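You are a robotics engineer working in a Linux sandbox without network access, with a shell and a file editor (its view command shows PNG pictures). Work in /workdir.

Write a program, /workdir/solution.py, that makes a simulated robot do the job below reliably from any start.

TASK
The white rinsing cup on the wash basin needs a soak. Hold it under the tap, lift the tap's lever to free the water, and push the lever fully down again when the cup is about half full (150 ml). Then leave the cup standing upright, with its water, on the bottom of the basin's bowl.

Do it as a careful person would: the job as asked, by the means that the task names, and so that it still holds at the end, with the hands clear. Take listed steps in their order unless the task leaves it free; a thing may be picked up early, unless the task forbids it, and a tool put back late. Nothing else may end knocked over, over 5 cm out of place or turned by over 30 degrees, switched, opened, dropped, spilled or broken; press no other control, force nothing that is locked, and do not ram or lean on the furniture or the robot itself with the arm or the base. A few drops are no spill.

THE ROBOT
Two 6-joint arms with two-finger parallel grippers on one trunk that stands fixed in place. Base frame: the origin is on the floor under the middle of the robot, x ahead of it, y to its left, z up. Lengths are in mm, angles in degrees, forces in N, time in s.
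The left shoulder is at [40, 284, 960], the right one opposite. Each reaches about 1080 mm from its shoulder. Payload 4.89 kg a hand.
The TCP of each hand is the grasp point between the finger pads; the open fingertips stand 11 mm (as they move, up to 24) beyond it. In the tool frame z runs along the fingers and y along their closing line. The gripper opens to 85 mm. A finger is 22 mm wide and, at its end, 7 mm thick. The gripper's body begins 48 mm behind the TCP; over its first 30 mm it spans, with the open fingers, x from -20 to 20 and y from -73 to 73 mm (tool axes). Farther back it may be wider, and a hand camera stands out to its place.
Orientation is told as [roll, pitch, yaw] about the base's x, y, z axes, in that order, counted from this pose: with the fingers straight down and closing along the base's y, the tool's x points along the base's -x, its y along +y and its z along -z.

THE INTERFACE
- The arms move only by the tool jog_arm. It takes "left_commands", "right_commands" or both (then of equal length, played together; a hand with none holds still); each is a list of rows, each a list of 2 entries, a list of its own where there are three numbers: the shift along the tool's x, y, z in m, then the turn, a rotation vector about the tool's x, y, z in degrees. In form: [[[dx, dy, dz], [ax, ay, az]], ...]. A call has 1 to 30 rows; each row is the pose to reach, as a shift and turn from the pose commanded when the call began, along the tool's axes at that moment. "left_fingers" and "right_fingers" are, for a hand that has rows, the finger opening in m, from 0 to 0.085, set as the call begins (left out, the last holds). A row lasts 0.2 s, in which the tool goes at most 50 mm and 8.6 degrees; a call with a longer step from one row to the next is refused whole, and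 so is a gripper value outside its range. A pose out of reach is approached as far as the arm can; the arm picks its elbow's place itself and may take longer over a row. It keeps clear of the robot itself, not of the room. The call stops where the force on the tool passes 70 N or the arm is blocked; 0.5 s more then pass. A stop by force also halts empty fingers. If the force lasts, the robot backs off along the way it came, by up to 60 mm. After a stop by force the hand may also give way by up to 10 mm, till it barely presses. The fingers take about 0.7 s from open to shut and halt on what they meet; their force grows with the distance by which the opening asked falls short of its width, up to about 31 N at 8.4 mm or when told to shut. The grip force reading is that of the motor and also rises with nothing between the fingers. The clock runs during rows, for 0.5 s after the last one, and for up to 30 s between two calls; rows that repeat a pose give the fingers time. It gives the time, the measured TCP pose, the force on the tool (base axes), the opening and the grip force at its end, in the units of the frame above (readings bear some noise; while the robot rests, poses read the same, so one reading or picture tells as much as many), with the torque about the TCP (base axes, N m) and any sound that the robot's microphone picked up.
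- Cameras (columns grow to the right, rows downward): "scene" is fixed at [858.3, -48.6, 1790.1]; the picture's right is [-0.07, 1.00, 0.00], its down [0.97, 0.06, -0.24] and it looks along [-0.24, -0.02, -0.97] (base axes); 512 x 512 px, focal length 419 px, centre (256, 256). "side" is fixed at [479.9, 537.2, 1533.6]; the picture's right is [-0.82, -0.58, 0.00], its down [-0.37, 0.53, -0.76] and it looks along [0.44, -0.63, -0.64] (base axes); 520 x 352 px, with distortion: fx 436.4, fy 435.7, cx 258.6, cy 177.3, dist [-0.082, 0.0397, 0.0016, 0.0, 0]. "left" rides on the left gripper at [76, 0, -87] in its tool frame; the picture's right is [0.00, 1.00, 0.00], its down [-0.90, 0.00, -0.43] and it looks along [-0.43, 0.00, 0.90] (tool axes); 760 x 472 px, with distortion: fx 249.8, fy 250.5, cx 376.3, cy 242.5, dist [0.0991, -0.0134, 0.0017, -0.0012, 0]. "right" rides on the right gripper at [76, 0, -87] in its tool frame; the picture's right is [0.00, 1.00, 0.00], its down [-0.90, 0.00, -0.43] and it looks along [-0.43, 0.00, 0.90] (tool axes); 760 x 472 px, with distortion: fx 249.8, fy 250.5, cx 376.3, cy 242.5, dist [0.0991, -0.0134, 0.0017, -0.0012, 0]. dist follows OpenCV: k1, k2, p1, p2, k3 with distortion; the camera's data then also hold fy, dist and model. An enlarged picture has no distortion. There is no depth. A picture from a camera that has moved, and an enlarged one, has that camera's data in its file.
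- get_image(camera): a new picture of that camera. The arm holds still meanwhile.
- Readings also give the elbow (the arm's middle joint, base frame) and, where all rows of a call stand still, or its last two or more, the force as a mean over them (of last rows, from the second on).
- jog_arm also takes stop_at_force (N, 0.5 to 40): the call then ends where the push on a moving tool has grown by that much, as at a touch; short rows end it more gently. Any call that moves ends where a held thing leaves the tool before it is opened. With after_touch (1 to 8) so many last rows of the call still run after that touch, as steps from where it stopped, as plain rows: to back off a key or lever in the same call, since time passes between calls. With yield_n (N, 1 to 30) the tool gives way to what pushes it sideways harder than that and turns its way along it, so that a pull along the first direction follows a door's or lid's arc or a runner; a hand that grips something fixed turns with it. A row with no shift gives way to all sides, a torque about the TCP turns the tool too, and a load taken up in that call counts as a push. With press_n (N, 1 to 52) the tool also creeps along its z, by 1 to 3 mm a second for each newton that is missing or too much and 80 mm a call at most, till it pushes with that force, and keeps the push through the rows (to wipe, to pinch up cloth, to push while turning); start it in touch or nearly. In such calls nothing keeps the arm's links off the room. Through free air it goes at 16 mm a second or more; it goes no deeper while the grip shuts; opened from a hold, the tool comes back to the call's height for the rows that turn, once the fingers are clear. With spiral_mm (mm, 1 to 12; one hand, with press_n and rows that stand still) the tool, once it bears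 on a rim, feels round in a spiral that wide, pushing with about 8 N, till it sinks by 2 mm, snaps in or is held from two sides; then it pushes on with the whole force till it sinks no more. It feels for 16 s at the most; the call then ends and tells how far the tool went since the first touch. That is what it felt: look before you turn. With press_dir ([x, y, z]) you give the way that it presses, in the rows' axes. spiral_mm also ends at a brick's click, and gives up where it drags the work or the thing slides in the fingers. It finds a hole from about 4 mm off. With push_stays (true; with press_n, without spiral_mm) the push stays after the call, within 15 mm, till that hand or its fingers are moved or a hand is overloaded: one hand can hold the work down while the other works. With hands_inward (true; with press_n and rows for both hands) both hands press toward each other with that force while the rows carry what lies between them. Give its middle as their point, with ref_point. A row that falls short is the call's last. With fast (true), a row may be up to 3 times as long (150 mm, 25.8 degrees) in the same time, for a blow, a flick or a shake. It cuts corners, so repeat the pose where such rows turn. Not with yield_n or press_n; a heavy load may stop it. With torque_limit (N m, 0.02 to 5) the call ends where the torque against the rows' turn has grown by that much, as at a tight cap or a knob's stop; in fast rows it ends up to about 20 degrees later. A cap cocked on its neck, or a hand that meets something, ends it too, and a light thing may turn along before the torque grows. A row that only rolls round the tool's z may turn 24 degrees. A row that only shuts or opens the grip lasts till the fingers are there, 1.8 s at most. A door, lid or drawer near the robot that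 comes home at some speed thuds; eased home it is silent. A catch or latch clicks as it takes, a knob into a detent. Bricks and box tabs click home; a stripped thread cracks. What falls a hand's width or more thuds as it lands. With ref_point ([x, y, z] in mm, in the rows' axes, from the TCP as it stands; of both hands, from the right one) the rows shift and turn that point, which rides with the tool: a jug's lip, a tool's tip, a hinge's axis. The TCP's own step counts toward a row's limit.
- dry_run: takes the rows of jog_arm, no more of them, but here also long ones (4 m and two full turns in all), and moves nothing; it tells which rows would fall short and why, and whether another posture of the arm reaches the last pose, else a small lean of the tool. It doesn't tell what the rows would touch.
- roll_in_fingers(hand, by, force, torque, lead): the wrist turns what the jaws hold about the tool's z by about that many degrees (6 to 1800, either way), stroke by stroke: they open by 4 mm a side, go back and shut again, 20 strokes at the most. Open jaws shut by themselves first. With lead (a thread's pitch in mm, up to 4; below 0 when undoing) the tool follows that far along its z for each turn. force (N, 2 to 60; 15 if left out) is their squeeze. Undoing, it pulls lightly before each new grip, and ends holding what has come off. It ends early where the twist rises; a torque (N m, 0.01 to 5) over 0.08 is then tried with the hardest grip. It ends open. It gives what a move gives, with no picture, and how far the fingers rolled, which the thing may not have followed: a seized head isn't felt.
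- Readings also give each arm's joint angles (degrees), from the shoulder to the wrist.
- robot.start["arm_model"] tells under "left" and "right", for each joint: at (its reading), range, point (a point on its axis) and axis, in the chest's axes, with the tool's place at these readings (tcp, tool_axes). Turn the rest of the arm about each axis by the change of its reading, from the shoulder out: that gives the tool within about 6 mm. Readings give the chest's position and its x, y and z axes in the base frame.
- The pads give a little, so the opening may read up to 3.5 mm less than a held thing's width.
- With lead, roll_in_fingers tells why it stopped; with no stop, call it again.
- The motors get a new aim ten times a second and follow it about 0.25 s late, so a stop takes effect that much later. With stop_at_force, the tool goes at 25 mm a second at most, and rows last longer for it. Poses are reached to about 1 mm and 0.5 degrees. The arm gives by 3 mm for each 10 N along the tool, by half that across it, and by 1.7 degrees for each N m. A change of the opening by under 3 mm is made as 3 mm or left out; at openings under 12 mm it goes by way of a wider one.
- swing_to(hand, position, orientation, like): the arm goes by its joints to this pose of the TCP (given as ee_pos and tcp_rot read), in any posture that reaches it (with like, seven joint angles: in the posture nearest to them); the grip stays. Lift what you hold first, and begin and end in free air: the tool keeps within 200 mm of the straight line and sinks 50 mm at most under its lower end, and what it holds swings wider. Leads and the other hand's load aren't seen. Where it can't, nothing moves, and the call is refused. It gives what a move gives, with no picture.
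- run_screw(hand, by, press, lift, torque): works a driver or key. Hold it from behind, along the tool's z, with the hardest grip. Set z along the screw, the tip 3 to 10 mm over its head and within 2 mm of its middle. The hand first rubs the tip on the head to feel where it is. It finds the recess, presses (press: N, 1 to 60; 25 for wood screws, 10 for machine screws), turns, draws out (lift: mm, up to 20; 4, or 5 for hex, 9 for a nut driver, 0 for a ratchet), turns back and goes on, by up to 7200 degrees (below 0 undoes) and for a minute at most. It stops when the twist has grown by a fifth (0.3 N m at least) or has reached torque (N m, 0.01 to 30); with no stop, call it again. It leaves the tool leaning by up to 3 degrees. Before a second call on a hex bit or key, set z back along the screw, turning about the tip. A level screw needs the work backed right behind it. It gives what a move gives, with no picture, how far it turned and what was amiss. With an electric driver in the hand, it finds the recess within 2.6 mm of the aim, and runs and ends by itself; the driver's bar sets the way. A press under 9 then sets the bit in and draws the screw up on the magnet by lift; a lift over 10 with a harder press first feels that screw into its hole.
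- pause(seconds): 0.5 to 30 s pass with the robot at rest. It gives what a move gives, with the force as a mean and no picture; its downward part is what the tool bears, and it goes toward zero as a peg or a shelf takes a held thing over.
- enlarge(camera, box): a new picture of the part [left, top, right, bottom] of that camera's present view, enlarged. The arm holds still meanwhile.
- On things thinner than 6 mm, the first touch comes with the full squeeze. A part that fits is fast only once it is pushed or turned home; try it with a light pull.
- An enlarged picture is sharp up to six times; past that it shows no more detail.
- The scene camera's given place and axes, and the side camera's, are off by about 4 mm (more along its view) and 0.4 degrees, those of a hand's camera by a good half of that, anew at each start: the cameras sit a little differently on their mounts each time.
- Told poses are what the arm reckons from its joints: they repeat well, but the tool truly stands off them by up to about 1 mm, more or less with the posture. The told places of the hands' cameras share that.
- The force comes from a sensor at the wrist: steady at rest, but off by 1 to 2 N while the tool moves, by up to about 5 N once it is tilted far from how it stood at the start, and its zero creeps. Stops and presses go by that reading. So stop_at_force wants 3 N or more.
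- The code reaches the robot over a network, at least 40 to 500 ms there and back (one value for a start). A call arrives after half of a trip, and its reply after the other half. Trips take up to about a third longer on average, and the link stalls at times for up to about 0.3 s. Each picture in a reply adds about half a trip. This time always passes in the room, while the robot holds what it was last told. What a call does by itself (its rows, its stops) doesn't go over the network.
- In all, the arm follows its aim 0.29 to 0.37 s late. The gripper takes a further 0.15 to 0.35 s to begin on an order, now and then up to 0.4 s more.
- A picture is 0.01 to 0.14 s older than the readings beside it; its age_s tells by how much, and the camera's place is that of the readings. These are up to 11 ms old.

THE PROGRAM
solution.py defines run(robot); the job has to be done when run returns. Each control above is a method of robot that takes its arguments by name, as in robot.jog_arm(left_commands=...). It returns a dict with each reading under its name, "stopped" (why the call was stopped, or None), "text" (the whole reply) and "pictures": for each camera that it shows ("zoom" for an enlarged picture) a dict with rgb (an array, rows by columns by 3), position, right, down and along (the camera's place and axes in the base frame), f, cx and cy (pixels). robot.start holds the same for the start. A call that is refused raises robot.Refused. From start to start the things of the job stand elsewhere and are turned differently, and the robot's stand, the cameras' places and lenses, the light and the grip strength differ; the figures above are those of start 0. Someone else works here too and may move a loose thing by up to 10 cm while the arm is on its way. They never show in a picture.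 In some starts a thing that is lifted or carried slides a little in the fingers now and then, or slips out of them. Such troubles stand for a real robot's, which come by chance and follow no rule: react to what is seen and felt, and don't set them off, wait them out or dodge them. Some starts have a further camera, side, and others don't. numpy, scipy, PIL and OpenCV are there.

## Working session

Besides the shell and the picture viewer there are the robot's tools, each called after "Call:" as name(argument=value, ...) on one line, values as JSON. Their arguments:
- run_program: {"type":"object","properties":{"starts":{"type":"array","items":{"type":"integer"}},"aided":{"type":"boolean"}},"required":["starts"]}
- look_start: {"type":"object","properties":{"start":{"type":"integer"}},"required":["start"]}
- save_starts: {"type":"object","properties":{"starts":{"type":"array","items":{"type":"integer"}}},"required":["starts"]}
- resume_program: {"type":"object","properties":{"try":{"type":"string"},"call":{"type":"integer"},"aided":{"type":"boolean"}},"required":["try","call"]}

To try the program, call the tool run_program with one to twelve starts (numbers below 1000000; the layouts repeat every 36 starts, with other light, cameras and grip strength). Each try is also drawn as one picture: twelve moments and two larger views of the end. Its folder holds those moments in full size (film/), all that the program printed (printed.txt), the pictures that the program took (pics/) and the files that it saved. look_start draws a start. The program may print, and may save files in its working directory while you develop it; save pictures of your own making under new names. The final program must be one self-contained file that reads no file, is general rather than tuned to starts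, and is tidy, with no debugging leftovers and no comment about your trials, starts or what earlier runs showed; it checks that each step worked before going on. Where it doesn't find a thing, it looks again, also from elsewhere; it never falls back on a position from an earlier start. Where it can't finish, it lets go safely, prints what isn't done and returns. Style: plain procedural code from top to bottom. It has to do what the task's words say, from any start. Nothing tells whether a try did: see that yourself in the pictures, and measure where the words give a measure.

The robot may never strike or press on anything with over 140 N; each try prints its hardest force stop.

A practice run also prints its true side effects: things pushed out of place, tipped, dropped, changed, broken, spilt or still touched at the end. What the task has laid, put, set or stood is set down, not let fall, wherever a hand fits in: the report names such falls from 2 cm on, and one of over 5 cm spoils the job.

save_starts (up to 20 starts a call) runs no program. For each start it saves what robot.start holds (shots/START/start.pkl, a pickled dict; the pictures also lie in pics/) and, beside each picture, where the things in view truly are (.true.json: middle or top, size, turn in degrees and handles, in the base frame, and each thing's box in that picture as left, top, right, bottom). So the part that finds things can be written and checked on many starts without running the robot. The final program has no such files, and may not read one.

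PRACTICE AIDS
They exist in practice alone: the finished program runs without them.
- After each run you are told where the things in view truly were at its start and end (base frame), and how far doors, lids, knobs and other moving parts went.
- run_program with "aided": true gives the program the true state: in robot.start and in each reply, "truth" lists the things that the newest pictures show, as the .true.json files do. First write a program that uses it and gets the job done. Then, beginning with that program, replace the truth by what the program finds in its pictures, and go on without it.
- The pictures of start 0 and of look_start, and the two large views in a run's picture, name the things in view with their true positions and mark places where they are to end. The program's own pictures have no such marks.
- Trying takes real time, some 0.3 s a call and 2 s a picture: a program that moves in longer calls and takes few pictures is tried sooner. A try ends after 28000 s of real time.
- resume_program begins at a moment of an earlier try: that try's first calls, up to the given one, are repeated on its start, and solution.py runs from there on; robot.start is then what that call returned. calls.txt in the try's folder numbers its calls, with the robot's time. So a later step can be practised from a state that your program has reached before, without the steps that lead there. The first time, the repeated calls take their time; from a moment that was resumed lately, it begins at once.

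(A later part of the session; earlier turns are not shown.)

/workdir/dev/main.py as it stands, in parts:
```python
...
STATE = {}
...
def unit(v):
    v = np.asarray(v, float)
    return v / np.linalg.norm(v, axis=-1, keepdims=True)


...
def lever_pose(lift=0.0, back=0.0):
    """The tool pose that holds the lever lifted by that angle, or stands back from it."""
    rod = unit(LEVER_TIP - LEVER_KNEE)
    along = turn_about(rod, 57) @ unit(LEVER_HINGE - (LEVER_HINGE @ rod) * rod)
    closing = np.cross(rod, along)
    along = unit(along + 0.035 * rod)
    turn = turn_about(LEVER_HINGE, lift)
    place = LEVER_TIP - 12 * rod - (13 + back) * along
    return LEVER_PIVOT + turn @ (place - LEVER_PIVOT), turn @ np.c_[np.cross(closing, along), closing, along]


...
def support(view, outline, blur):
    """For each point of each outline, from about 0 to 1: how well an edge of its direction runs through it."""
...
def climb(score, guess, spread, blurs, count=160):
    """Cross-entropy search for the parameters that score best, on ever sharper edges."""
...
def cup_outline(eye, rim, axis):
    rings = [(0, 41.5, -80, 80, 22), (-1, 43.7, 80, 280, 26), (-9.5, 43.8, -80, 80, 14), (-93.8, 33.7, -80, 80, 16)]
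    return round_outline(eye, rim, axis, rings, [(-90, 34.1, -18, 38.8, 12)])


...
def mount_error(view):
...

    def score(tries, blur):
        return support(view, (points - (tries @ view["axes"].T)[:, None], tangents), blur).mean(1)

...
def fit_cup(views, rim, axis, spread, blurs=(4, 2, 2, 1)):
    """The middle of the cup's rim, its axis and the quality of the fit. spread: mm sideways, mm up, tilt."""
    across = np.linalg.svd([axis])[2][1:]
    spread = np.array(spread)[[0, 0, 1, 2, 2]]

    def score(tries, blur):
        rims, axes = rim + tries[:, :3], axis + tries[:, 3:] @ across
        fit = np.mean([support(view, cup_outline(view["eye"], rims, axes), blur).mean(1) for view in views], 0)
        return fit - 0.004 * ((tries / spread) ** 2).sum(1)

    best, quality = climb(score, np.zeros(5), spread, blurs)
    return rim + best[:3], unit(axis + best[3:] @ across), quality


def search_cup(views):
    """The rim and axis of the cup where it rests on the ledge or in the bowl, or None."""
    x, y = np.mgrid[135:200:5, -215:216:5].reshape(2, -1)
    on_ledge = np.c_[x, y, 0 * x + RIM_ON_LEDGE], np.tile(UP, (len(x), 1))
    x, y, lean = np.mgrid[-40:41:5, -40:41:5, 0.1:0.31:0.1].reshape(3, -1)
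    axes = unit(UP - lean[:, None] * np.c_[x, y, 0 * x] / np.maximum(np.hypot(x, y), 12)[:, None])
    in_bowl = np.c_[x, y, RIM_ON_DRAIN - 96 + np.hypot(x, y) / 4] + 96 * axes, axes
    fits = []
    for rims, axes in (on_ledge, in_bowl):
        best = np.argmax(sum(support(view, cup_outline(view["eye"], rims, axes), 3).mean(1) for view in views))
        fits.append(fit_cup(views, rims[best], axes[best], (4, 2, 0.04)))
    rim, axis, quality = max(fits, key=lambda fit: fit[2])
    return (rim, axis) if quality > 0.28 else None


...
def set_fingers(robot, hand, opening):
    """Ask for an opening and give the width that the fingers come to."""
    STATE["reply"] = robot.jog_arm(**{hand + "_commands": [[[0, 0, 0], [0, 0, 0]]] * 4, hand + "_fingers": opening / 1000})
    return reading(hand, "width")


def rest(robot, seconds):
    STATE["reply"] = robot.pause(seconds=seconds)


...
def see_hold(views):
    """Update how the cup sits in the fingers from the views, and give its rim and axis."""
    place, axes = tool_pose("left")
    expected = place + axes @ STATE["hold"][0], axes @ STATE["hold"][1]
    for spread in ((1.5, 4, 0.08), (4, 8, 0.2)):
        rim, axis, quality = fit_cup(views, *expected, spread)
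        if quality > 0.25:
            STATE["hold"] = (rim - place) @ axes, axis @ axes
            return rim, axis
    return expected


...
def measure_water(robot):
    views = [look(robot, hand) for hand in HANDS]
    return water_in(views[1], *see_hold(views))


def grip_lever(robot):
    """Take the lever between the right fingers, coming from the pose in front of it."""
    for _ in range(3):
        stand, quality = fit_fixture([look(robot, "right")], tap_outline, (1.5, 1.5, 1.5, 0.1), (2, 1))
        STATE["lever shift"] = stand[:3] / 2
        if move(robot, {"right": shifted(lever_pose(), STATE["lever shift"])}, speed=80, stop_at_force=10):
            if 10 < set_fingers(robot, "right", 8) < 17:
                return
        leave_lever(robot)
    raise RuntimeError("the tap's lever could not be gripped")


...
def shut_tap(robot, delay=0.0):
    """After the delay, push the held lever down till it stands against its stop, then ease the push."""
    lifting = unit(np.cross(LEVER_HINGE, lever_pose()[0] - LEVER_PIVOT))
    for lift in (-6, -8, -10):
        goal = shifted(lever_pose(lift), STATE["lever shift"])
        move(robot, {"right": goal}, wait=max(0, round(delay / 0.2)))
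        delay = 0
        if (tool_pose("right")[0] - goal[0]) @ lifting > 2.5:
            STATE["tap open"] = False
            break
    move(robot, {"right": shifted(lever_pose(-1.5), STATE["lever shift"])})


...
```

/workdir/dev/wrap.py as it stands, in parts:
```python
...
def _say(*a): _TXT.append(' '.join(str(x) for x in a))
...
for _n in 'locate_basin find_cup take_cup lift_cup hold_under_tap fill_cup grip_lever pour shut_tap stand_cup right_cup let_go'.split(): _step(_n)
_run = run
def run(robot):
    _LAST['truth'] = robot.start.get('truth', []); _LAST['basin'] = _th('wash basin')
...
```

Call:
run_program(starts=[3,11,13,14,15,17], aided=true)

```text
start 3: the program ran to its end; ended at 97 s after 75 calls; force stops 0; side effects: none; picture: runs/014_start3/film.png
truly, at the start (base frame, mm): rinsing cup middle [984.0, -71.0, 868.0], turned -90.0 degrees; wash basin top [805.0, -147.0, 677.0], turned -90.0 degrees; hair oil spray spray button middle [438.0, -399.0, 759.0], slid to -0.0 (shut 0.0, open 5.0); foot spray can cap middle [483.0, -427.0, 745.0], turned -70.0 degrees
truly, at the end (base frame, mm): rinsing cup middle [805.0, -147.0, 724.0], turned -119.0 degrees; wash basin top [805.0, -147.0, 677.0], turned -90.0 degrees; basin tap lever middle [984.0, -134.0, 914.0], turned to 0.2 degrees (shut 0.0, open 26.0); basin tap heat collar middle [988.0, -143.0, 889.0], turned to -2.4 degrees (shut -45.0, open 45.0); face wash bottle middle [986.0, -314.0, 920.0], turned -58.0 degrees; face wash bottle pump middle [980.0, -317.0, 1048.0], slid to -0.0 (shut 0.0, open 14.0)
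truly, parts that move: hair oil spray spray button slides from 0 (shut) to 5 (open) mm: -0 at the start, -0 to -0 on the way, -0 at the end; basin tap lever turns from 0 (shut) to 26 (open) degrees: 0.6 at the start, -0 to 4.5 on the way, 0.2 at the end; basin tap heat collar turns from -45 (shut) to 45 (open) degrees: -0.1 at the start, -2.4 to -0.1 on the way, -2.4 at the end; face wash bottle pump slides from 0 (shut) to 14 (open) mm: -0 at the start, -0 to -0 on the way, -0 at the end
water ['166'] t 96.9

start 11: the program ran to its end; ended at 97 s after 72 calls; force stops 0; side effects: none; picture: runs/014_start11/film.png
truly, at the start (base frame, mm): rinsing cup middle [980.0, 63.0, 868.0], turned 32.0 degrees; wash basin top [805.0, -47.0, 677.0], turned -90.0 degrees; hair oil spray spray button middle [437.0, -299.0, 759.0], slid to -0.0 (shut 0.0, open 5.0); foot spray can cap middle [483.0, -327.0, 745.0], turned -70.0 degrees
truly, at the end (base frame, mm): rinsing cup middle [805.0, -48.0, 724.0], turned 3.0 degrees; wash basin top [805.0, -47.0, 677.0], turned -90.0 degrees; basin tap lever middle [984.0, -34.0, 914.0], turned to 0.0 degrees (shut 0.0, open 26.0); basin tap heat collar middle [988.0, -43.0, 889.0], turned to -2.3 degrees (shut -45.0, open 45.0); face wash bottle middle [986.0, -214.0, 920.0], turned -58.0 degrees; face wash bottle pump middle [980.0, -217.0, 1048.0], slid to -0.0 (shut 0.0, open 14.0)
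truly, parts that move: hair oil spray spray button slides from 0 (shut) to 5 (open) mm: -0 at the start, -0 to -0 on the way, -0 at the end; basin tap lever turns from 0 (shut) to 26 (open) degrees: -0 at the start, -0 to 4.7 on the way, 0 at the end; basin tap heat collar turns from -45 (shut) to 45 (open) degrees: 0 at the start, -3.2 to 0 on the way, -2.3 at the end; face wash bottle pump slides from 0 (shut) to 14 (open) mm: -0 at the start, -0 to -0 on the way, -0 at the end
water ['162'] t 97.0

start 13: the program ran to its end; ended at 81 s after 77 calls; force stops 0; side effects: none; picture: runs/014_start13/film.png
truly, at the start (base frame, mm): rinsing cup middle [977.0, 30.0, 868.0], turned 89.0 degrees; wash basin top [805.0, -97.0, 677.0], turned -90.0 degrees; face wash bottle pump middle [980.0, -267.0, 1048.0], slid to -0.0 (shut 0.0, open 14.0); foot spray can cap middle [483.0, -377.0, 745.0], turned -70.0 degrees; face wash bottle middle [986.0, -264.0, 920.0], turned -58.0 degrees; hair oil spray spray button middle [437.0, -349.0, 759.0], slid to -0.0 (shut 0.0, open 5.0); face mist bottle spray button middle [545.0, -512.0, 724.0], slid to -0.0 (shut 0.0, open 5.0); toothbrush middle [565.0, -426.0, 664.0], turned 94.0 degrees; toothbrush middle [545.0, -402.0, 664.0], turned 165.0 degrees
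truly, at the end (base frame, mm): rinsing cup middle [805.0, -98.0, 724.0], turned 56.0 degrees; wash basin top [805.0, -97.0, 677.0], turned -90.0 degrees; basin tap lever middle [984.0, -84.0, 914.0], turned to 0.8 degrees (shut 0.0, open 26.0); basin tap heat collar middle [988.0, -93.0, 889.0], turned to -2.3 degrees (shut -45.0, open 45.0); face wash bottle middle [986.0, -264.0, 920.0], turned -58.0 degrees; face wash bottle pump middle [980.0, -267.0, 1048.0], slid to -0.0 (shut 0.0, open 14.0)
truly, parts that move: face wash bottle pump slides from 0 (shut) to 14 (open) mm: -0 at the start, -0 to -0 on the way, -0 at the end; hair oil spray spray button slides from 0 (shut) to 5 (open) mm: -0 at the start, -0 to -0 on the way, -0 at the end; face mist bottle spray button slides from 0 (shut) to 5 (open) mm: -0 at the start, -0 to -0 on the way, -0 at the end; basin tap lever turns from 0 (shut) to 26 (open) degrees: -0 at the start, -0 to 5.4 on the way, 0.8 at the end; basin tap heat collar turns from -45 (shut) to 45 (open) degrees: 0 at the start, -2.6 to 0 on the way, -2.3 at the end
water ['164'] t 81.4

start 14: the program ran to its end; ended at 103 s after 66 calls; force stops 0; side effects: none; picture: runs/014_start14/film.png
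truly, at the start (base frame, mm): rinsing cup middle [982.0, 133.0, 867.0], turned -90.0 degrees; wash basin top [805.0, -47.0, 677.0], turned -90.0 degrees; hair oil spray spray button middle [437.0, -299.0, 759.0], slid to -0.0 (shut 0.0, open 5.0); foot spray can cap middle [483.0, -327.0, 745.0], turned -70.0 degrees; body spray can cap middle [410.0, -334.0, 713.0], turned 105.0 degrees; sheen spray can cap middle [300.0, -329.0, 735.0], turned 155.0 degrees; talc spray can cap middle [461.0, -409.0, 696.0], turned -90.0 degrees; face mist bottle spray button middle [545.0, -462.0, 724.0], slid to -0.0 (shut 0.0, open 5.0); toothbrush middle [545.0, -352.0, 664.0], turned 165.0 degrees; toothbrush middle [514.0, -364.0, 664.0], turned -123.0 degrees
truly, at the end (base frame, mm): rinsing cup middle [805.0, -47.0, 724.0], turned -118.0 degrees; wash basin top [805.0, -47.0, 677.0], turned -90.0 degrees; basin tap lever middle [984.0, -34.0, 914.0], turned to 0.3 degrees (shut 0.0, open 26.0); basin tap heat collar middle [988.0, -43.0, 889.0], turned to -1.1 degrees (shut -45.0, open 45.0); face wash bottle middle [986.0, -214.0, 920.0], turned -58.0 degrees; face wash bottle pump middle [980.0, -217.0, 1048.0], slid to -0.0 (shut 0.0, open 14.0)
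truly, parts that move: hair oil spray spray button slides from 0 (shut) to 5 (open) mm: -0 at the start, -0 to -0 on the way, -0 at the end; face mist bottle spray button slides from 0 (shut) to 5 (open) mm: -0 at the start, -0 to -0 on the way, -0 at the end; basin tap lever turns from 0 (shut) to 26 (open) degrees: -0 at the start, -0 to 4.9 on the way, 0.3 at the end; basin tap heat collar turns from -45 (shut) to 45 (open) degrees: 0 at the start, -1.2 to 2.3 on the way, -1.1 at the end; face wash bottle pump slides from 0 (shut) to 14 (open) mm: -0 at the start, -0 to -0 on the way, -0 at the end
water ['164'] t 102.3

start 15: the program ran to its end; ended at 105 s after 69 calls; force stops 0; side effects: none; picture: runs/014_start15/film.png
truly, at the start (base frame, mm): rinsing cup middle [974.0, 192.0, 867.0], turned 115.0 degrees; wash basin top [805.0, 3.0, 677.0], turned -90.0 degrees; hair oil spray spray button middle [438.0, -249.0, 759.0], slid to -0.0 (shut 0.0, open 5.0); foot spray can cap middle [483.0, -277.0, 745.0], turned -70.0 degrees; body spray can cap middle [410.0, -284.0, 713.0], turned 105.0 degrees; sheen spray can cap middle [301.0, -279.0, 735.0], turned 155.0 degrees; talc spray can cap middle [461.0, -359.0, 696.0], turned -90.0 degrees; toothbrush middle [545.0, -301.0, 664.0], turned 165.0 degrees; face mist bottle spray button middle [545.0, -412.0, 724.0], slid to -0.0 (shut 0.0, open 5.0); toothbrush middle [514.0, -314.0, 664.0], turned -123.0 degrees; toothbrush middle [566.0, -326.0, 664.0], turned 94.0 degrees; face wash bottle pump middle [980.0, -167.0, 1048.0], slid to -0.0 (shut 0.0, open 14.0); toothbrush middle [516.0, -346.0, 664.0], turned -50.0 degrees
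truly, at the end (base frame, mm): rinsing cup middle [805.0, 2.0, 724.0], turned 86.0 degrees; wash basin top [805.0, 3.0, 677.0], turned -90.0 degrees; basin tap lever middle [984.0, 17.0, 914.0], turned to 0.0 degrees (shut 0.0, open 26.0); basin tap heat collar middle [988.0, 7.0, 889.0], turned to -1.6 degrees (shut -45.0, open 45.0); face wash bottle middle [986.0, -164.0, 920.0], turned -58.0 degrees; face wash bottle pump middle [980.0, -167.0, 1048.0], slid to -0.0 (shut 0.0, open 14.0)
truly, parts that move: hair oil spray spray button slides from 0 (shut) to 5 (open) mm: -0 at the start, -0 to -0 on the way, -0 at the end; face mist bottle spray button slides from 0 (shut) to 5 (open) mm: -0 at the start, -0 to -0 on the way, -0 at the end; face wash bottle pump slides from 0 (shut) to 14 (open) mm: -0 at the start, -0 to -0 on the way, -0 at the end; basin tap lever turns from 0 (shut) to 26 (open) degrees: -0 at the start, -0 to 4.6 on the way, 0 at the end; basin tap heat collar turns from -45 (shut) to 45 (open) degrees: 0 at the start, -1.7 to 0 on the way, -1.6 at the end
water ['166'] t 104.9

start 17: the program ran to its end; ended at 57 s after 39 calls; force stops 0; side effects: tooth cup is still touched; picture: runs/014_start17/film.png
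truly, at the start (base frame, mm): rinsing cup middle [1000.0, 132.0, 868.0], turned -10.0 degrees; wash basin top [805.0, 3.0, 677.0], turned -90.0 degrees; hair oil spray spray button middle [437.0, -249.0, 759.0], slid to -0.0 (shut 0.0, open 5.0); foot spray can cap middle [483.0, -277.0, 745.0], turned -70.0 degrees
truly, at the end (base frame, mm): rinsing cup middle [871.0, 5.0, 806.0], turned -32.0 degrees; wash basin top [805.0, 3.0, 677.0], turned -90.0 degrees; basin tap lever middle [985.0, 16.0, 914.0], turned to 0.1 degrees (shut 0.0, open 26.0); basin tap heat collar middle [988.0, 7.0, 889.0], turned to -0.3 degrees (shut -45.0, open 45.0); face wash bottle pump middle [980.0, -167.0, 1048.0], slid to -0.0 (shut 0.0, open 14.0); face wash bottle middle [986.0, -164.0, 920.0], turned -58.0 degrees; basin stop valve middle [995.0, 68.0, 520.0], turned to 90.0 degrees (shut 0.0, open 90.0)
truly, parts that move: hair oil spray spray button slides from 0 (shut) to 5 (open) mm: -0 at the start, -0 to -0 on the way, -0 at the end; basin tap lever turns from 0 (shut) to 26 (open) degrees: -0 at the start, -0 to 0.2 on the way, 0.1 at the end; basin tap heat collar turns from -45 (shut) to 45 (open) degrees: 0 at the start, -0.3 to 0.3 on the way, -0.3 at the end; face wash bottle pump slides from 0 (shut) to 14 (open) mm: -0 at the start, -0 to -0 on the way, -0 at the end; basin stop valve turns from 0 (shut) to 90 (open) degrees: 90 at the start, 90 to 90 on the way, 90 at the end
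Not done: the tap's lever could not be gripped
water ['0'] t 57.5
```

```bash
cd /workdir && cut -c1-210 runs/014_start13/debug.txt; echo; grep -A40 '== grip_lever' runs/014_start17/debug.txt | cut -c1-230 | head -14
```

```text
== locate_basin
    mount_error [ 0.88 -0.53 -4.1 ] 0.29s
    mount_error [ 1.92 -0.24 -1.76] 0.10s
    search_basin [806.38 -99.19   1.32   0.77] 1.96s
    shift_basin (array([ 1.38, -2.19,  1.32]), np.float64(0.77)) 0.00s
#1 t5.3 jog L [41.0, 140.0, 971.4] F[0.6, 0.5, 0.7] w85.1 R [32.4, -48.0, 968.9] F[-0.9, -0.1, -0.7] w85.1 cup ([172.0, 127.0, 868.0], 0) lever -0.0 collar 0.0 
image reply ['stopped', 'text', 'taken', 'truth', 'pictures'] taken
    fit_fixture whole_basin_outline [-1.4   2.33 -1.12 -0.66] q 0.28 0.41s
    shift_basin (array([-0.05,  0.12,  0.2 ]), np.float64(0.1)) 0.00s
== find_cup
#4 t7.0 jog L [41.2, 139.7, 970.6] F[0.9, 0.2, 0.7] w85.1 R [32.8, -48.5, 969.3] F[-0.7, -0.4, -0.4] w85.1 cup ([172.0, 127.0, 868.0], 0) lever -0.0 collar 0.0 
    fit_cup n2 rim [173.14 125.89 914.94] tilt 0.4 q 0.48 err [ 1.13 -0.55 -0.86] true tilt 0 0.12s
    fit_cup n2 rim [-10.44  -8.47 771.33] tilt 15.9 q 0.10 0.09s
== take_cup
#7 t9.8 jog L [167.3, 169.0, 952.5] F[0.9, 0.5, 0.7] w35.9 cup ([182.0, 98.0, 868.0], 0) lever -0.0 collar 0.0 
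    fit_cup n1 rim [182.39  98.04 916.84] tilt 1.0 q 0.65 err [0.97 0.43 1.04] true tilt 0 0.06s
    fit_cup n1 rim [-33.24 -33.24 785.67] tilt 5.7 q -0.00 0.06s
#9 t11.2 jog L [175.7, 140.4, 954.6] F[1.4, 0.8, 0.5] w35.9 cup ([182.0, 98.0, 868.0], 0) lever -0.0 collar 0.0 
    fit_cup n1 rim [182.35  98.21 917.1 ] tilt 0.9 q 0.66 err [0.85 0.58 1.3 ] true tilt 0 0.06s
    fit_cup n1 rim [-33.24 -33.25 785.67] tilt 5.7 q -0.00 0.06s
#11 t14.2 jog L [176.6, 141.1, 912.4] F[1.5, 0.8, 1.3] w35.9 cup ([182.0, 98.0, 868.0], 0) lever -0.0 collar 0.0 
    fit_cup n1 rim [183.77  97.38 915.79] tilt 0.2 q 0.59 err [ 1.6  0.  -0. ] true tilt 0 0.06s
    fit_cup n1 rim [-33.24 -33.24 785.67] tilt 5.7 q -0.00 0.06s
#13 t16.6 jog L [176.5, 141.1, 912.7] F[1.9, 0.7, 2.5] w9.1 cup ([182.0, 101.0, 868.0], 1) lever -0.0 collar 0.0 
== lift_cup
#14 t17.9 jog L [173.8, 158.3, 913.8] F[1.4, 0.0, 0.2] w9.1 cup ([178.0, 118.0, 869.0], 1) lever -0.0 collar 0.0 
#15 t19.2 jog L [165.9, 157.9, 929.0] F[1.6, 0.4, 0.0] w9.1 cup ([171.0, 117.0, 884.0], 1) lever -0.0 collar 0.0 
    fit_cup n1 rim [172.   117.79 932.04] tilt 0.9 q 0.61 err [ 0.61 -0.53  0.25] true tilt 1 0.11s
#17 t22.1 jog L [41.0, 141.0, 926.2] F[1.8, 0.6, 0.3] w9.1 cup ([39.0, 101.0, 881.0], 1) lever -0.0 collar 0.0 
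#18 t24.6 jog L [29.6, 54.6, 856.2] F[1.1, 1.0, 0.0] w9.1 cup ([19.0, 16.0, 811.0], 1) lever -0.0 collar 0.0 
== hold_under_tap
    fit_cup n2 rim [ 18.34  15.53 859.01] tilt 0.7 q 0.42 err [-0.22 -0.13  0.22] true tilt 1 0.21s
#21 t27.1 jog L [78.1, 41.8, 852.1] F[1.2, 1.0, -0.5] w9.1 cup ([67.0, 3.0, 807.0], 0) lever -0.0 collar 0.0 
    fit_cup n2 rim [ 67.55   2.91 855.25] tilt 0.4 q 0.44 err [-0.21  0.23  0.45] true tilt 0 0.22s
== fill_cup
#24 t30.9 jog R [139.1, 25.1, 983.1] F[-0.7, 0.2, -1.2] w30.0 cup ([68.0, 3.0, 807.0], 0) lever -0.0 collar 0.0 
    fit_cup n2 rim [ 67.41   3.6  855.99] tilt 0.9 q 0.33 err [-0.12  0.36  1.19] true tilt 0 0.22s
    water_in 0 0.01s
== grip_lever
    fit_fixture tap_outline [-1.42  0.75 -0.23 -0.07] q 0.38 0.08s
#28 t34.3 jog R [160.3, 46.1, 942.6] F[-1.6, 0.1, -0.7] w30.0 cup ([68.0, 3.0, 807.0], 0) lever -0.0 collar 0.0 
#29 t36.5 jog R [159.3, 46.7, 942.8] F[-4.3, 1.7, -0.3] w13.1 cup ([68.0, 3.0, 807.0], 0) lever 0.1 collar -1.0 
== pour
#30 t37.6 jog R [160.5, 43.4, 947.2] F[-5.5, 4.0, -2.6] w13.1 cup ([68.0, 3.0, 807.0], 0) lever 5.0 collar -1.2 
    fit_cup n2 rim [ 66.76   3.93 856.37] tilt 0.6 q 0.28 err [-0.96  0.76  1.58] true tilt 0 0.22s
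    water_in 9 0.01s
#33 t39.2 pau L [78.4, 42.0, 852.1] F[1.0, 0.9, -0.2] w9.1 R [160.6, 43.4, 947.3] F[-2.0, 3.5, -2.1] w13.1 cup ([68.0, 3.0, 807.0], 0) lever 5.2 collar -1.2 
    fit_cup n2 rim [ 67.04   4.11 856.29] tilt 1.0 q 0.26 err [-0.24  1.04  1.5 ] true tilt 0 0.22s
    water_in 27 0.01s
#36 t40.8 pau L [78.4, 42.1, 852.0] F[1.1, 1.0, -0.7] w9.1 R [160.6, 43.4, 947.4] F[-4.1, 2.8, -2.4] w13.1 cup ([68.0, 3.0, 807.0], 1) lever 5.2 collar -1.1 
    fit_cup n2 rim [ 67.14   4.54 856.17] tilt 1.0 q 0.28 err [-0.33  1.23  1.38] true tilt 1 0.22s
    water_in 41 0.01s
#39 t42.3 pau L [78.4, 42.1, 852.0] F[1.0, 0.9, -0.7] w9.1 R [160.6, 43.3, 947.4] F[-2.3, 3.1, -2.4] w13.1 cup ([68.0, 3.0, 807.0], 1) lever 5.3 collar -1.1 
    fit_cup n2 rim [ 67.09   4.18 855.96] tilt 1.3 q 0.27 err [0.   0.98 1.17] true tilt 1 0.22s
    water_in 65 0.01s
#42 t43.8 pau L [78.4, 42.1, 851.9] F[1.3, 1.0, -1.1] w9.1 R [160.6, 43.3, 947.4] F[-4.5, 2.6, -1.6] w13.1 cup ([68.0, 3.0, 807.0], 1) lever 5.3 collar -1.1 
    fit_cup n2 rim [ 67.02   4.08 855.88] tilt 1.3 q 0.28 err [0.03 0.97 1.1 ] true tilt 1 0.23s
    water_in 83 0.01s
#45 t45.4 pau L [78.4, 42.1, 851.9] F[1.1, 0.8, -1.2] w9.1 R [160.6, 43.3, 947.4] F[-4.1, 2.6, -1.9] w13.1 cup ([68.0, 3.0, 807.0], 1) lever 5.3 collar -1.1 
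    fit_cup n2 rim [ 66.97   4.25 855.84] tilt 1.1 q 0.30 err [-0.22  1.12  1.05] true tilt 1 0.27s
    water_in 102 0.02s
#48 t47.0 pau L [78.4, 42.1, 851.8] F[1.1, 0.7, -1.2] w9.1 R [160.6, 43.3, 947.5] F[-4.1, 2.6, -2.1] w13.1 cup ([68.0, 3.0, 806.0], 1) lever 5.4 collar -1.2 
    fit_cup n2 rim [ 66.73   4.22 855.69] tilt 1.1 q 0.28 err [-0.44  1.23  1.9 ] true tilt 1 0.27s
    water_in 118 0.01s
#51 t48.6 pau L [78.4, 42.1, 851.7] F[1.2, 0.9, -1.6] w9.1 R [160.6, 43.3, 947.5] F[-4.9, 2.4, -1.3] w13.1 cup ([68.0, 3.0, 806.0], 1) lever 5.4 collar -1.2 
== shut_tap
#52 t51.1 jog R [157.8, 48.0, 942.6] F[-8.1, -4.0, 4.9] w13.1 cup ([68.0, 3.0, 806.0], 1) lever -0.0 collar -2.6 
#53 t52.1 jog R [158.5, 47.1, 943.0] F[-6.2, 1.4, 1.1] w13.1 cup ([68.0, 3.0, 806.0], 1) lever 0.7 collar -2.4 
#54 t54.7 jog R [158.6, 47.1, 943.0] F[-0.9, 0.4, -0.6] w29.6 cup ([68.0, 3.0, 806.0], 1) lever 0.8 collar -2.3 
#55 t56.4 jog R [139.1, 25.0, 983.7] F[-1.3, 0.1, -2.0] w29.6 cup ([68.0, 3.0, 806.0], 1) lever 0.8 collar -2.3 
    fit_cup n2 rim [ 66.4    3.92 855.42] tilt 1.7 q 0.37 err [-0.28  0.92  1.64] true tilt 1 0.22s
    water_in 164 0.01s
#58 t60.5 pau L [78.4, 42.2, 851.7] F[1.0, 0.7, -1.8] w9.1 R [139.1, 25.1, 983.4] F[-1.6, 0.1, -1.9] w29.6 cup ([68.0, 3.0, 806.0], 1) lever 0.8 collar -2.3 
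    fit_cup n2 rim [ 66.37   3.88 855.48] tilt 1.6 q 0.37 err [-0.32  0.98  1.7 ] true tilt 1 0.23s
    water_in 164 0.02s
#61 t64.2 jog R [32.5, -48.1, 969.2] F[-0.4, 0.7, -0.8] w85.1 cup ([69.0, 3.0, 806.0], 1) lever 0.8 collar -2.3 
== stand_cup
#62 t66.1 jog L [32.3, 53.0, 854.1] F[1.7, 0.6, -2.1] w9.1 cup ([21.0, 14.0, 809.0], 1) lever 0.8 collar -2.3 
    fit_cup n2 rim [ 21.34  13.94 857.3 ] tilt 0.6 q 0.47 err [0.29 0.63 0.5 ] true tilt 1 0.23s
    fit_fixture drain_outline [ 1.14 -0.74  0.42 -0.24] q 0.57 0.01s
#65 t69.1 jog L [17.9, 36.1, 788.1] F[1.0, 0.8, -1.9] w9.1 cup ([2.0, -1.0, 743.0], 0) lever 0.8 collar -2.3 
    fit_cup n2 rim [  1.65  -0.56 792.16] tilt 0.3 q 0.48 err [-0.43  0.3   1.36] true tilt 0 0.23s
#68 t70.7 jog L [18.0, 36.2, 788.4] F[1.0, 0.7, -1.9] w9.1 cup ([2.0, -1.0, 744.0], 0) lever 0.8 collar -2.3 
    fit_cup n2 rim [  1.65  -0.49 792.27] tilt 0.4 q 0.49 err [-0.38  0.28  0.47] true tilt 0 0.22s
#71 t72.2 jog L [18.3, 35.5, 780.9] F[1.2, 0.7, -2.0] w9.1 cup ([2.0, -2.0, 736.0], 0) lever 0.8 collar -2.3 
#72 t74.1 jog L [18.5, 35.6, 770.2] F[1.1, 1.0, -2.1] w9.1 cup ([2.0, -1.0, 725.0], 0) lever 0.8 collar -2.3 STOP stopped in row 6 (left hand): the force on the tool changed by as much as was asked; the command
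#73 t75.2 jog L [18.7, 35.9, 770.2] F[0.4, 1.9, 1.3] w9.1 cup ([2.0, -1.0, 725.0], 0) lever 0.8 collar -2.3 
#74 t77.3 jog L [18.5, 36.1, 769.1] F[1.2, 0.9, 0.1] w35.5 cup ([0.0, -1.0, 724.0], 1) lever 0.8 collar -2.3 
#75 t78.9 jog L [18.4, 34.8, 819.3] F[1.3, 0.8, -0.3] w35.5 cup ([0.0, -1.0, 724.0], 1) lever 0.8 collar -2.3 
    fit_cup n1 rim [178.94 -75.95 916.11] tilt 0.2 q 0.08 0.07s
    fit_cup n1 rim [  0.13  -0.96 771.16] tilt 1.6 q 0.60 err [ 1.4   0.09 -0.63] true tilt 1 0.05s
#77 t81.4 jog L [39.8, 138.9, 970.8] F[1.0, -0.2, 0.1] w35.5 cup ([0.0, -1.0, 724.0], 1) lever 0.8 collar -2.3 

== grip_lever
    fit_fixture tap_outline [ 0.74 -0.66  1.58 -0.06] q 0.40 0.10s
#26 t34.3 jog R [161.1, 46.0, 943.9] F[-0.1, 0.4, 0.0] w30.0 cup ([66.0, 2.0, 806.0], 1) lever -0.0 collar 0.0 
#27 t36.2 jog R [161.7, 45.0, 943.9] F[1.6, 0.9, 0.3] w17.5 cup ([66.0, 2.0, 806.0], 1) lever 0.2 collar 0.3 
#28 t38.2 jog R [161.7, 45.1, 943.8] F[0.2, 0.3, 0.4] w30.0 cup ([66.0, 2.0, 806.0], 1) lever 0.2 collar 0.3 
#29 t40.0 jog R [139.3, 25.1, 983.3] F[0.5, 0.9, -0.3] w30.0 cup ([66.0, 2.0, 806.0], 1) lever 0.2 collar 0.3 
    fit_fixture tap_outline [ 0.89 -0.53  1.37 -0.05] q 0.38 0.08s
#31 t42.9 jog R [161.6, 45.2, 943.8] F[-0.1, 0.2, 0.7] w30.0 cup ([66.0, 2.0, 806.0], 1) lever 0.2 collar 0.3 
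#32 t44.9 jog R [161.7, 45.1, 943.9] F[-1.4, -0.4, 0.5] w17.5 cup ([66.0, 2.0, 806.0], 1) lever 0.2 collar 0.2 
#33 t46.8 jog R [161.7, 45.1, 943.8] F[0.0, 0.1, 0.5] w30.0 cup ([66.0, 2.0, 806.0], 1) lever 0.2 collar 0.3 
#34 t48.6 jog R [139.8, 26.0, 983.2] F[0.1, 0.4, 0.1] w30.0 cup ([66.0, 2.0, 806.0], 1) lever 0.2 collar 0.3 
    fit_fixture tap_outline [ 0.63 -0.34  1.44 -0.12] q 0.41 0.08s
#36 t51.6 jog R [161.4, 45.1, 944.0] F[0.1, 1.0, 0.2] w30.0 cup ([66.0, 2.0, 806.0], 1) lever 0.2 collar 0.3 
#37 t53.7 jog R [161.2, 45.1, 944.1] F[-0.5, 0.8, 0.0] w17.3 cup ([66.0, 2.0, 806.0], 1) lever 0.1 collar -0.2 
```

```bash
cd /workdir && for s in 3 11 13 14 15 17; do echo "-- $s"; grep -A3 '== grip_lever' runs/014_start$s/debug.txt | sed -n '2p;4p' | cut -c1-150;  grep -A3 '== shut_tap' runs/014_start$s/debug.txt | tail -3| cut -c1-150; grep water_in runs/014_start$s/debug.txt | awk '{printf "%s ",$2}'; echo; tail -2 runs/014_start$s/debug.txt | cut -c1-150; done
```

```text
-- 3
    fit_fixture tap_outline [-2.15 -2.92  1.09  0.04] q 0.40 0.08s
#27 t41.4 jog R [160.0, 44.1, 943.8] F[0.4, 2.0, 0.6] w16.5 cup ([68.0, 2.0, 807.0], 1) lever 0.4 collar -0.6 
#50 t60.9 jog R [157.9, 46.3, 943.1] F[-3.2, 0.3, 7.9] w15.1 cup ([69.0, 2.0, 806.0], 0) lever -0.0 collar -2.2 
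#51 t62.8 jog R [158.5, 46.6, 943.5] F[-4.1, 6.1, 2.0] w13.6 cup ([69.0, 2.0, 806.0], 0) lever -0.0 collar -1.7 
#52 t65.7 jog R [158.2, 46.8, 943.8] F[0.3, 1.3, 0.1] w29.9 cup ([69.0, 2.0, 806.0], 0) lever 0.2 collar -2.4 
0 9 24 48 66 87 104 127 170 166 
    fit_cup n1 rim [ -0.68   2.25 771.16] tilt 1.7 q 0.60 err [ 1.75  0.26 -1.16] true tilt 2 0.05s
#75 t96.9 jog L [41.0, 140.2, 970.9] F[-0.8, 0.0, -1.1] w36.0 cup ([0.0, 0.0, 724.0], 2) lever 0.2 collar -2.4 
-- 11
    fit_fixture tap_outline [ 1.22 -0.39  0.74 -0.14] q 0.41 0.11s
#27 t42.1 jog R [161.0, 47.3, 944.7] F[-1.4, 0.5, 0.9] w13.1 cup ([66.0, 3.0, 808.0], 1) lever 0.0 collar -0.9 
#47 t58.9 jog R [159.2, 48.6, 944.1] F[-3.9, -4.1, 7.9] w13.6 cup ([66.0, 3.0, 807.0], 2) lever -0.0 collar -3.2 
#48 t60.3 jog R [160.4, 48.1, 943.6] F[-2.2, 1.8, 1.1] w13.1 cup ([67.0, 3.0, 807.0], 2) lever 0.0 collar -2.3 
#49 t63.2 jog R [160.5, 48.1, 943.5] F[2.5, -2.2, -1.0] w29.6 cup ([67.0, 3.0, 807.0], 2) lever 0.0 collar -2.3 
0 9 35 56 83 101 131 159 162 
    fit_cup n1 rim [  0.83  -0.86 770.66] tilt 1.0 q 0.62 err [-0.95 -0.83 -1.18] true tilt 1 0.05s
#72 t97.0 jog L [41.4, 140.1, 971.0] F[-1.6, 0.6, 1.4] w36.0 cup ([0.0, -1.0, 724.0], 1) lever 0.0 collar -2.3 
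-- 13
    fit_fixture tap_outline [-1.42  0.75 -0.23 -0.07] q 0.38 0.08s
#29 t36.5 jog R [159.3, 46.7, 942.8] F[-4.3, 1.7, -0.3] w13.1 cup ([68.0, 3.0, 807.0], 0) lever 0.1 collar -1.0 
#52 t51.1 jog R [157.8, 48.0, 942.6] F[-8.1, -4.0, 4.9] w13.1 cup ([68.0, 3.0, 806.0], 1) lever -0.0 collar -2.6 
#53 t52.1 jog R [158.5, 47.1, 943.0] F[-6.2, 1.4, 1.1] w13.1 cup ([68.0, 3.0, 806.0], 1) lever 0.7 collar -2.4 
#54 t54.7 jog R [158.6, 47.1, 943.0] F[-0.9, 0.4, -0.6] w29.6 cup ([68.0, 3.0, 806.0], 1) lever 0.8 collar -2.3 
0 9 27 41 65 83 102 118 164 164 
    fit_cup n1 rim [  0.13  -0.96 771.16] tilt 1.6 q 0.60 err [ 1.4   0.09 -0.63] true tilt 1 0.05s
#77 t81.4 jog L [39.8, 138.9, 970.8] F[1.0, -0.2, 0.1] w35.5 cup ([0.0, -1.0, 724.0], 1) lever 0.8 collar -2.3 
-- 14
    fit_fixture tap_outline [ 0.43 -0.28  1.49 -0.06] q 0.38 0.08s
#27 t45.4 jog R [161.5, 46.2, 944.0] F[-1.4, 2.1, -0.6] w16.8 cup ([67.0, 3.0, 807.0], 0) lever 0.3 collar 2.3 
#41 t62.0 jog R [157.9, 49.5, 944.6] F[-11.6, 1.1, 5.1] w13.6 cup ([67.0, 3.0, 806.0], 1) lever -0.0 collar -1.2 
#42 t63.4 jog R [158.5, 48.8, 944.6] F[-10.1, 5.4, 1.0] w13.2 cup ([67.0, 3.0, 806.0], 1) lever 0.2 collar -1.1 
#43 t66.5 jog R [158.6, 48.8, 944.6] F[-1.0, 0.2, -0.8] w29.6 cup ([67.0, 3.0, 806.0], 1) lever 0.3 collar -1.1 
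0 14 43 78 109 162 164 
    fit_cup n1 rim [ -0.95  -0.26 771.03] tilt 0.4 q 0.61 err [ 0.07 -0.75 -1.56] true tilt 1 0.05s
#66 t102.3 jog L [40.9, 139.9, 970.8] F[-0.6, -1.3, -0.3] w36.0 cup ([0.0, 0.0, 724.0], 1) lever 0.3 collar -1.1 
-- 15
    fit_fixture tap_outline [ 1.15  1.46  0.52 -0.04] q 0.35 0.08s
#27 t45.7 jog R [160.5, 47.2, 944.3] F[-1.6, 0.8, 0.5] w13.3 cup ([66.0, 3.0, 807.0], 1) lever 0.1 collar -0.5 
#44 t63.7 jog R [159.8, 48.9, 943.9] F[-3.8, -3.0, 6.9] w14.0 cup ([66.0, 3.0, 806.0], 1) lever -0.0 collar -1.1 
#45 t65.1 jog R [159.9, 48.1, 943.5] F[-4.1, 0.7, 2.5] w13.3 cup ([66.0, 2.0, 806.0], 1) lever 0.0 collar -1.7 
#46 t68.2 jog R [160.0, 48.2, 943.4] F[1.8, -0.8, 0.7] w29.9 cup ([66.0, 2.0, 806.0], 1) lever 0.0 collar -1.6 
0 9 36 65 94 124 168 166 
    fit_cup n1 rim [ -0.03  -0.96 771.34] tilt 0.4 q 0.63 err [-0.88 -0.56 -0.81] true tilt 0 0.05s
#69 t104.9 jog L [40.9, 140.5, 970.4] F[-0.1, -0.5, 0.5] w36.9 cup ([0.0, -1.0, 724.0], 0) lever 0.0 collar -1.6 
-- 17
    fit_fixture tap_outline [ 0.74 -0.66  1.58 -0.06] q 0.40 0.10s
#27 t36.2 jog R [161.7, 45.0, 943.9] F[1.6, 0.9, 0.3] w17.5 cup ([66.0, 2.0, 806.0], 1) lever 0.2 collar 0.3 
0 
#38 t55.7 jog R [161.2, 45.1, 944.1] F[0.3, 0.9, 0.0] w30.0 cup ([66.0, 2.0, 806.0], 1) lever 0.1 collar -0.3 
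#39 t57.5 jog R [139.5, 25.2, 983.1] F[0.3, 0.7, 0.3] w30.0 cup ([66.0, 2.0, 806.0], 1) lever 0.1 collar -0.3 
```

View /workdir/runs/014_start15/film.png

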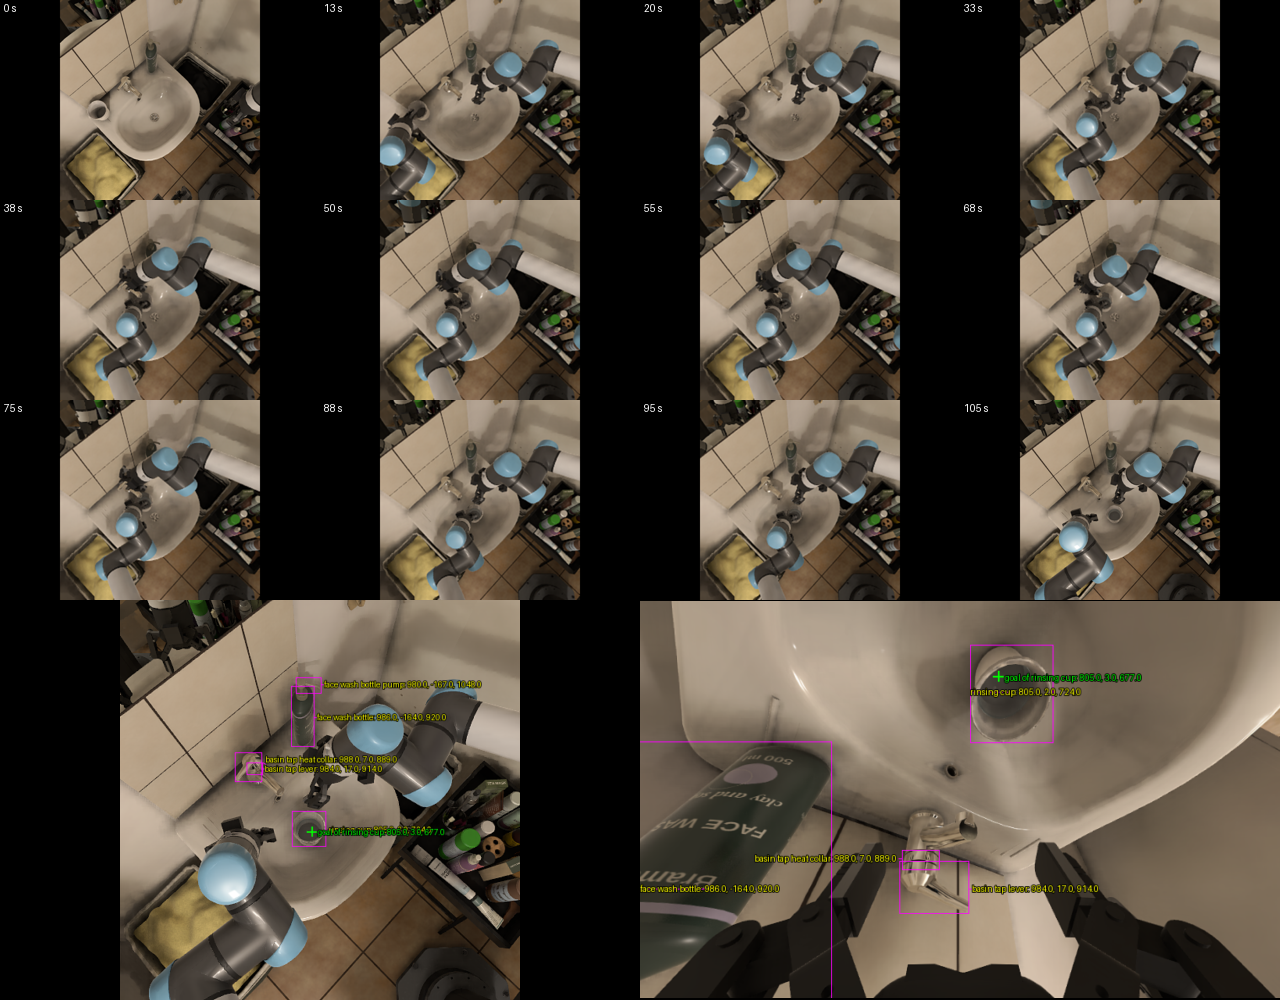

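```bash
cd /workdir/dev && python - <<'EOF'
s=open('main.py').read()
s=s.replace("LEVER_TIP - 12 * rod","LEVER_TIP - 9.5 * rod").replace("set_fingers(robot, \"right\", 8) < 17","set_fingers(robot, \"right\", 8) < 20").replace("lever_pose(-1.5)","lever_pose(-3.5)")
old=s[s.index("    def score(tries, blur):\n        rims, axes = rim + tries"):s.index("def search_cup")]
new='''    def fits(tries, blur):
        rims, axes = rim + tries[:, :3], axis + tries[:, 3:] @ across
        return np.array([support(view, cup_outline(view["eye"], rims, axes), blur).mean(1) for view in views])

    def score(tries, blur):
        return fits(tries, blur).mean(0) - 0.004 * ((tries / spread) ** 2).sum(1)

    best = climb(score, np.zeros(5), spread, blurs)[0]
    return rim + best[:3], unit(axis + best[3:] @ across), fits(best[None], blurs[-1]).max()


'''
s=s.replace(old,new).replace("and the quality of the fit. spread: mm sideways","and its fit in the best view. spread: mm sideways")
s=s.replace("if quality > 0.28 else None","if quality > 0.3 else None").replace("if quality > 0.25:\n            STATE[\"hold\"]","if quality > 0.3:\n            STATE[\"hold\"]")
open('main.py','w').write(s)
w=open('wrap.py').read()
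w=w.replace("_run = run\n","""_pour = pour
def pour(robot, *a):
    rest(robot, 1); r = _pour(robot, *a); _say('== after pour'); measure_water(robot); return r
_run = run
""")
open('wrap.py','w').write(w)
EOF
cat main.py wrap.py > ../solution.py
cat > rep.py <<'EOF'
import sys,glob,re,numpy as np
for d in sorted(glob.glob('/workdir/runs/%s*'%sys.argv[1]),key=lambda d:(d.split('_start')[0],int(d.split('start')[1]))):
    try:T=open(d+'/debug.txt').read()
    except OSError:print(d,'no debug');continue
    W=re.findall(r'water_in (\d+)',T);g=re.findall(r'== grip_lever.*?\n.*?\n.*?\n.*? w([\d.]+) ',T);lw=[float(x) for x in re.findall(r'L \[[^\]]*\] F\[[^\]]*\] w([\d.]+)',T) if 3<float(x)<20]
    q=[float(x) for x in re.findall(r'fit_cup n2 .* q ([\d.]+) err',T)];last=[l for l in T.split('\n') if l.startswith('#')][-1]
    F=[float(x) for x in re.findall(r'pau L \[[^\]]*\] F\[[^,]*,[^,]*, ([^\]]*)\]',T)];lev=max(float(x) for x in re.findall(r'lever ([-\d.]+)',T+' lever 0'))
    print(d.split('/')[-1],'W',' '.join(W),'| lev',lev,g,'w',lw[:1],lw[-1:],'qmin',min(q or[0]),'dF %.1f'%(F[0]-F[-1] if F else 0),'stops',T.count('STOP'),last[last.index('cup'):][:70],open(d+'/printed.txt').read().split('water')[0].strip()[-80:])
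EOF
```

```text
(no output)
```

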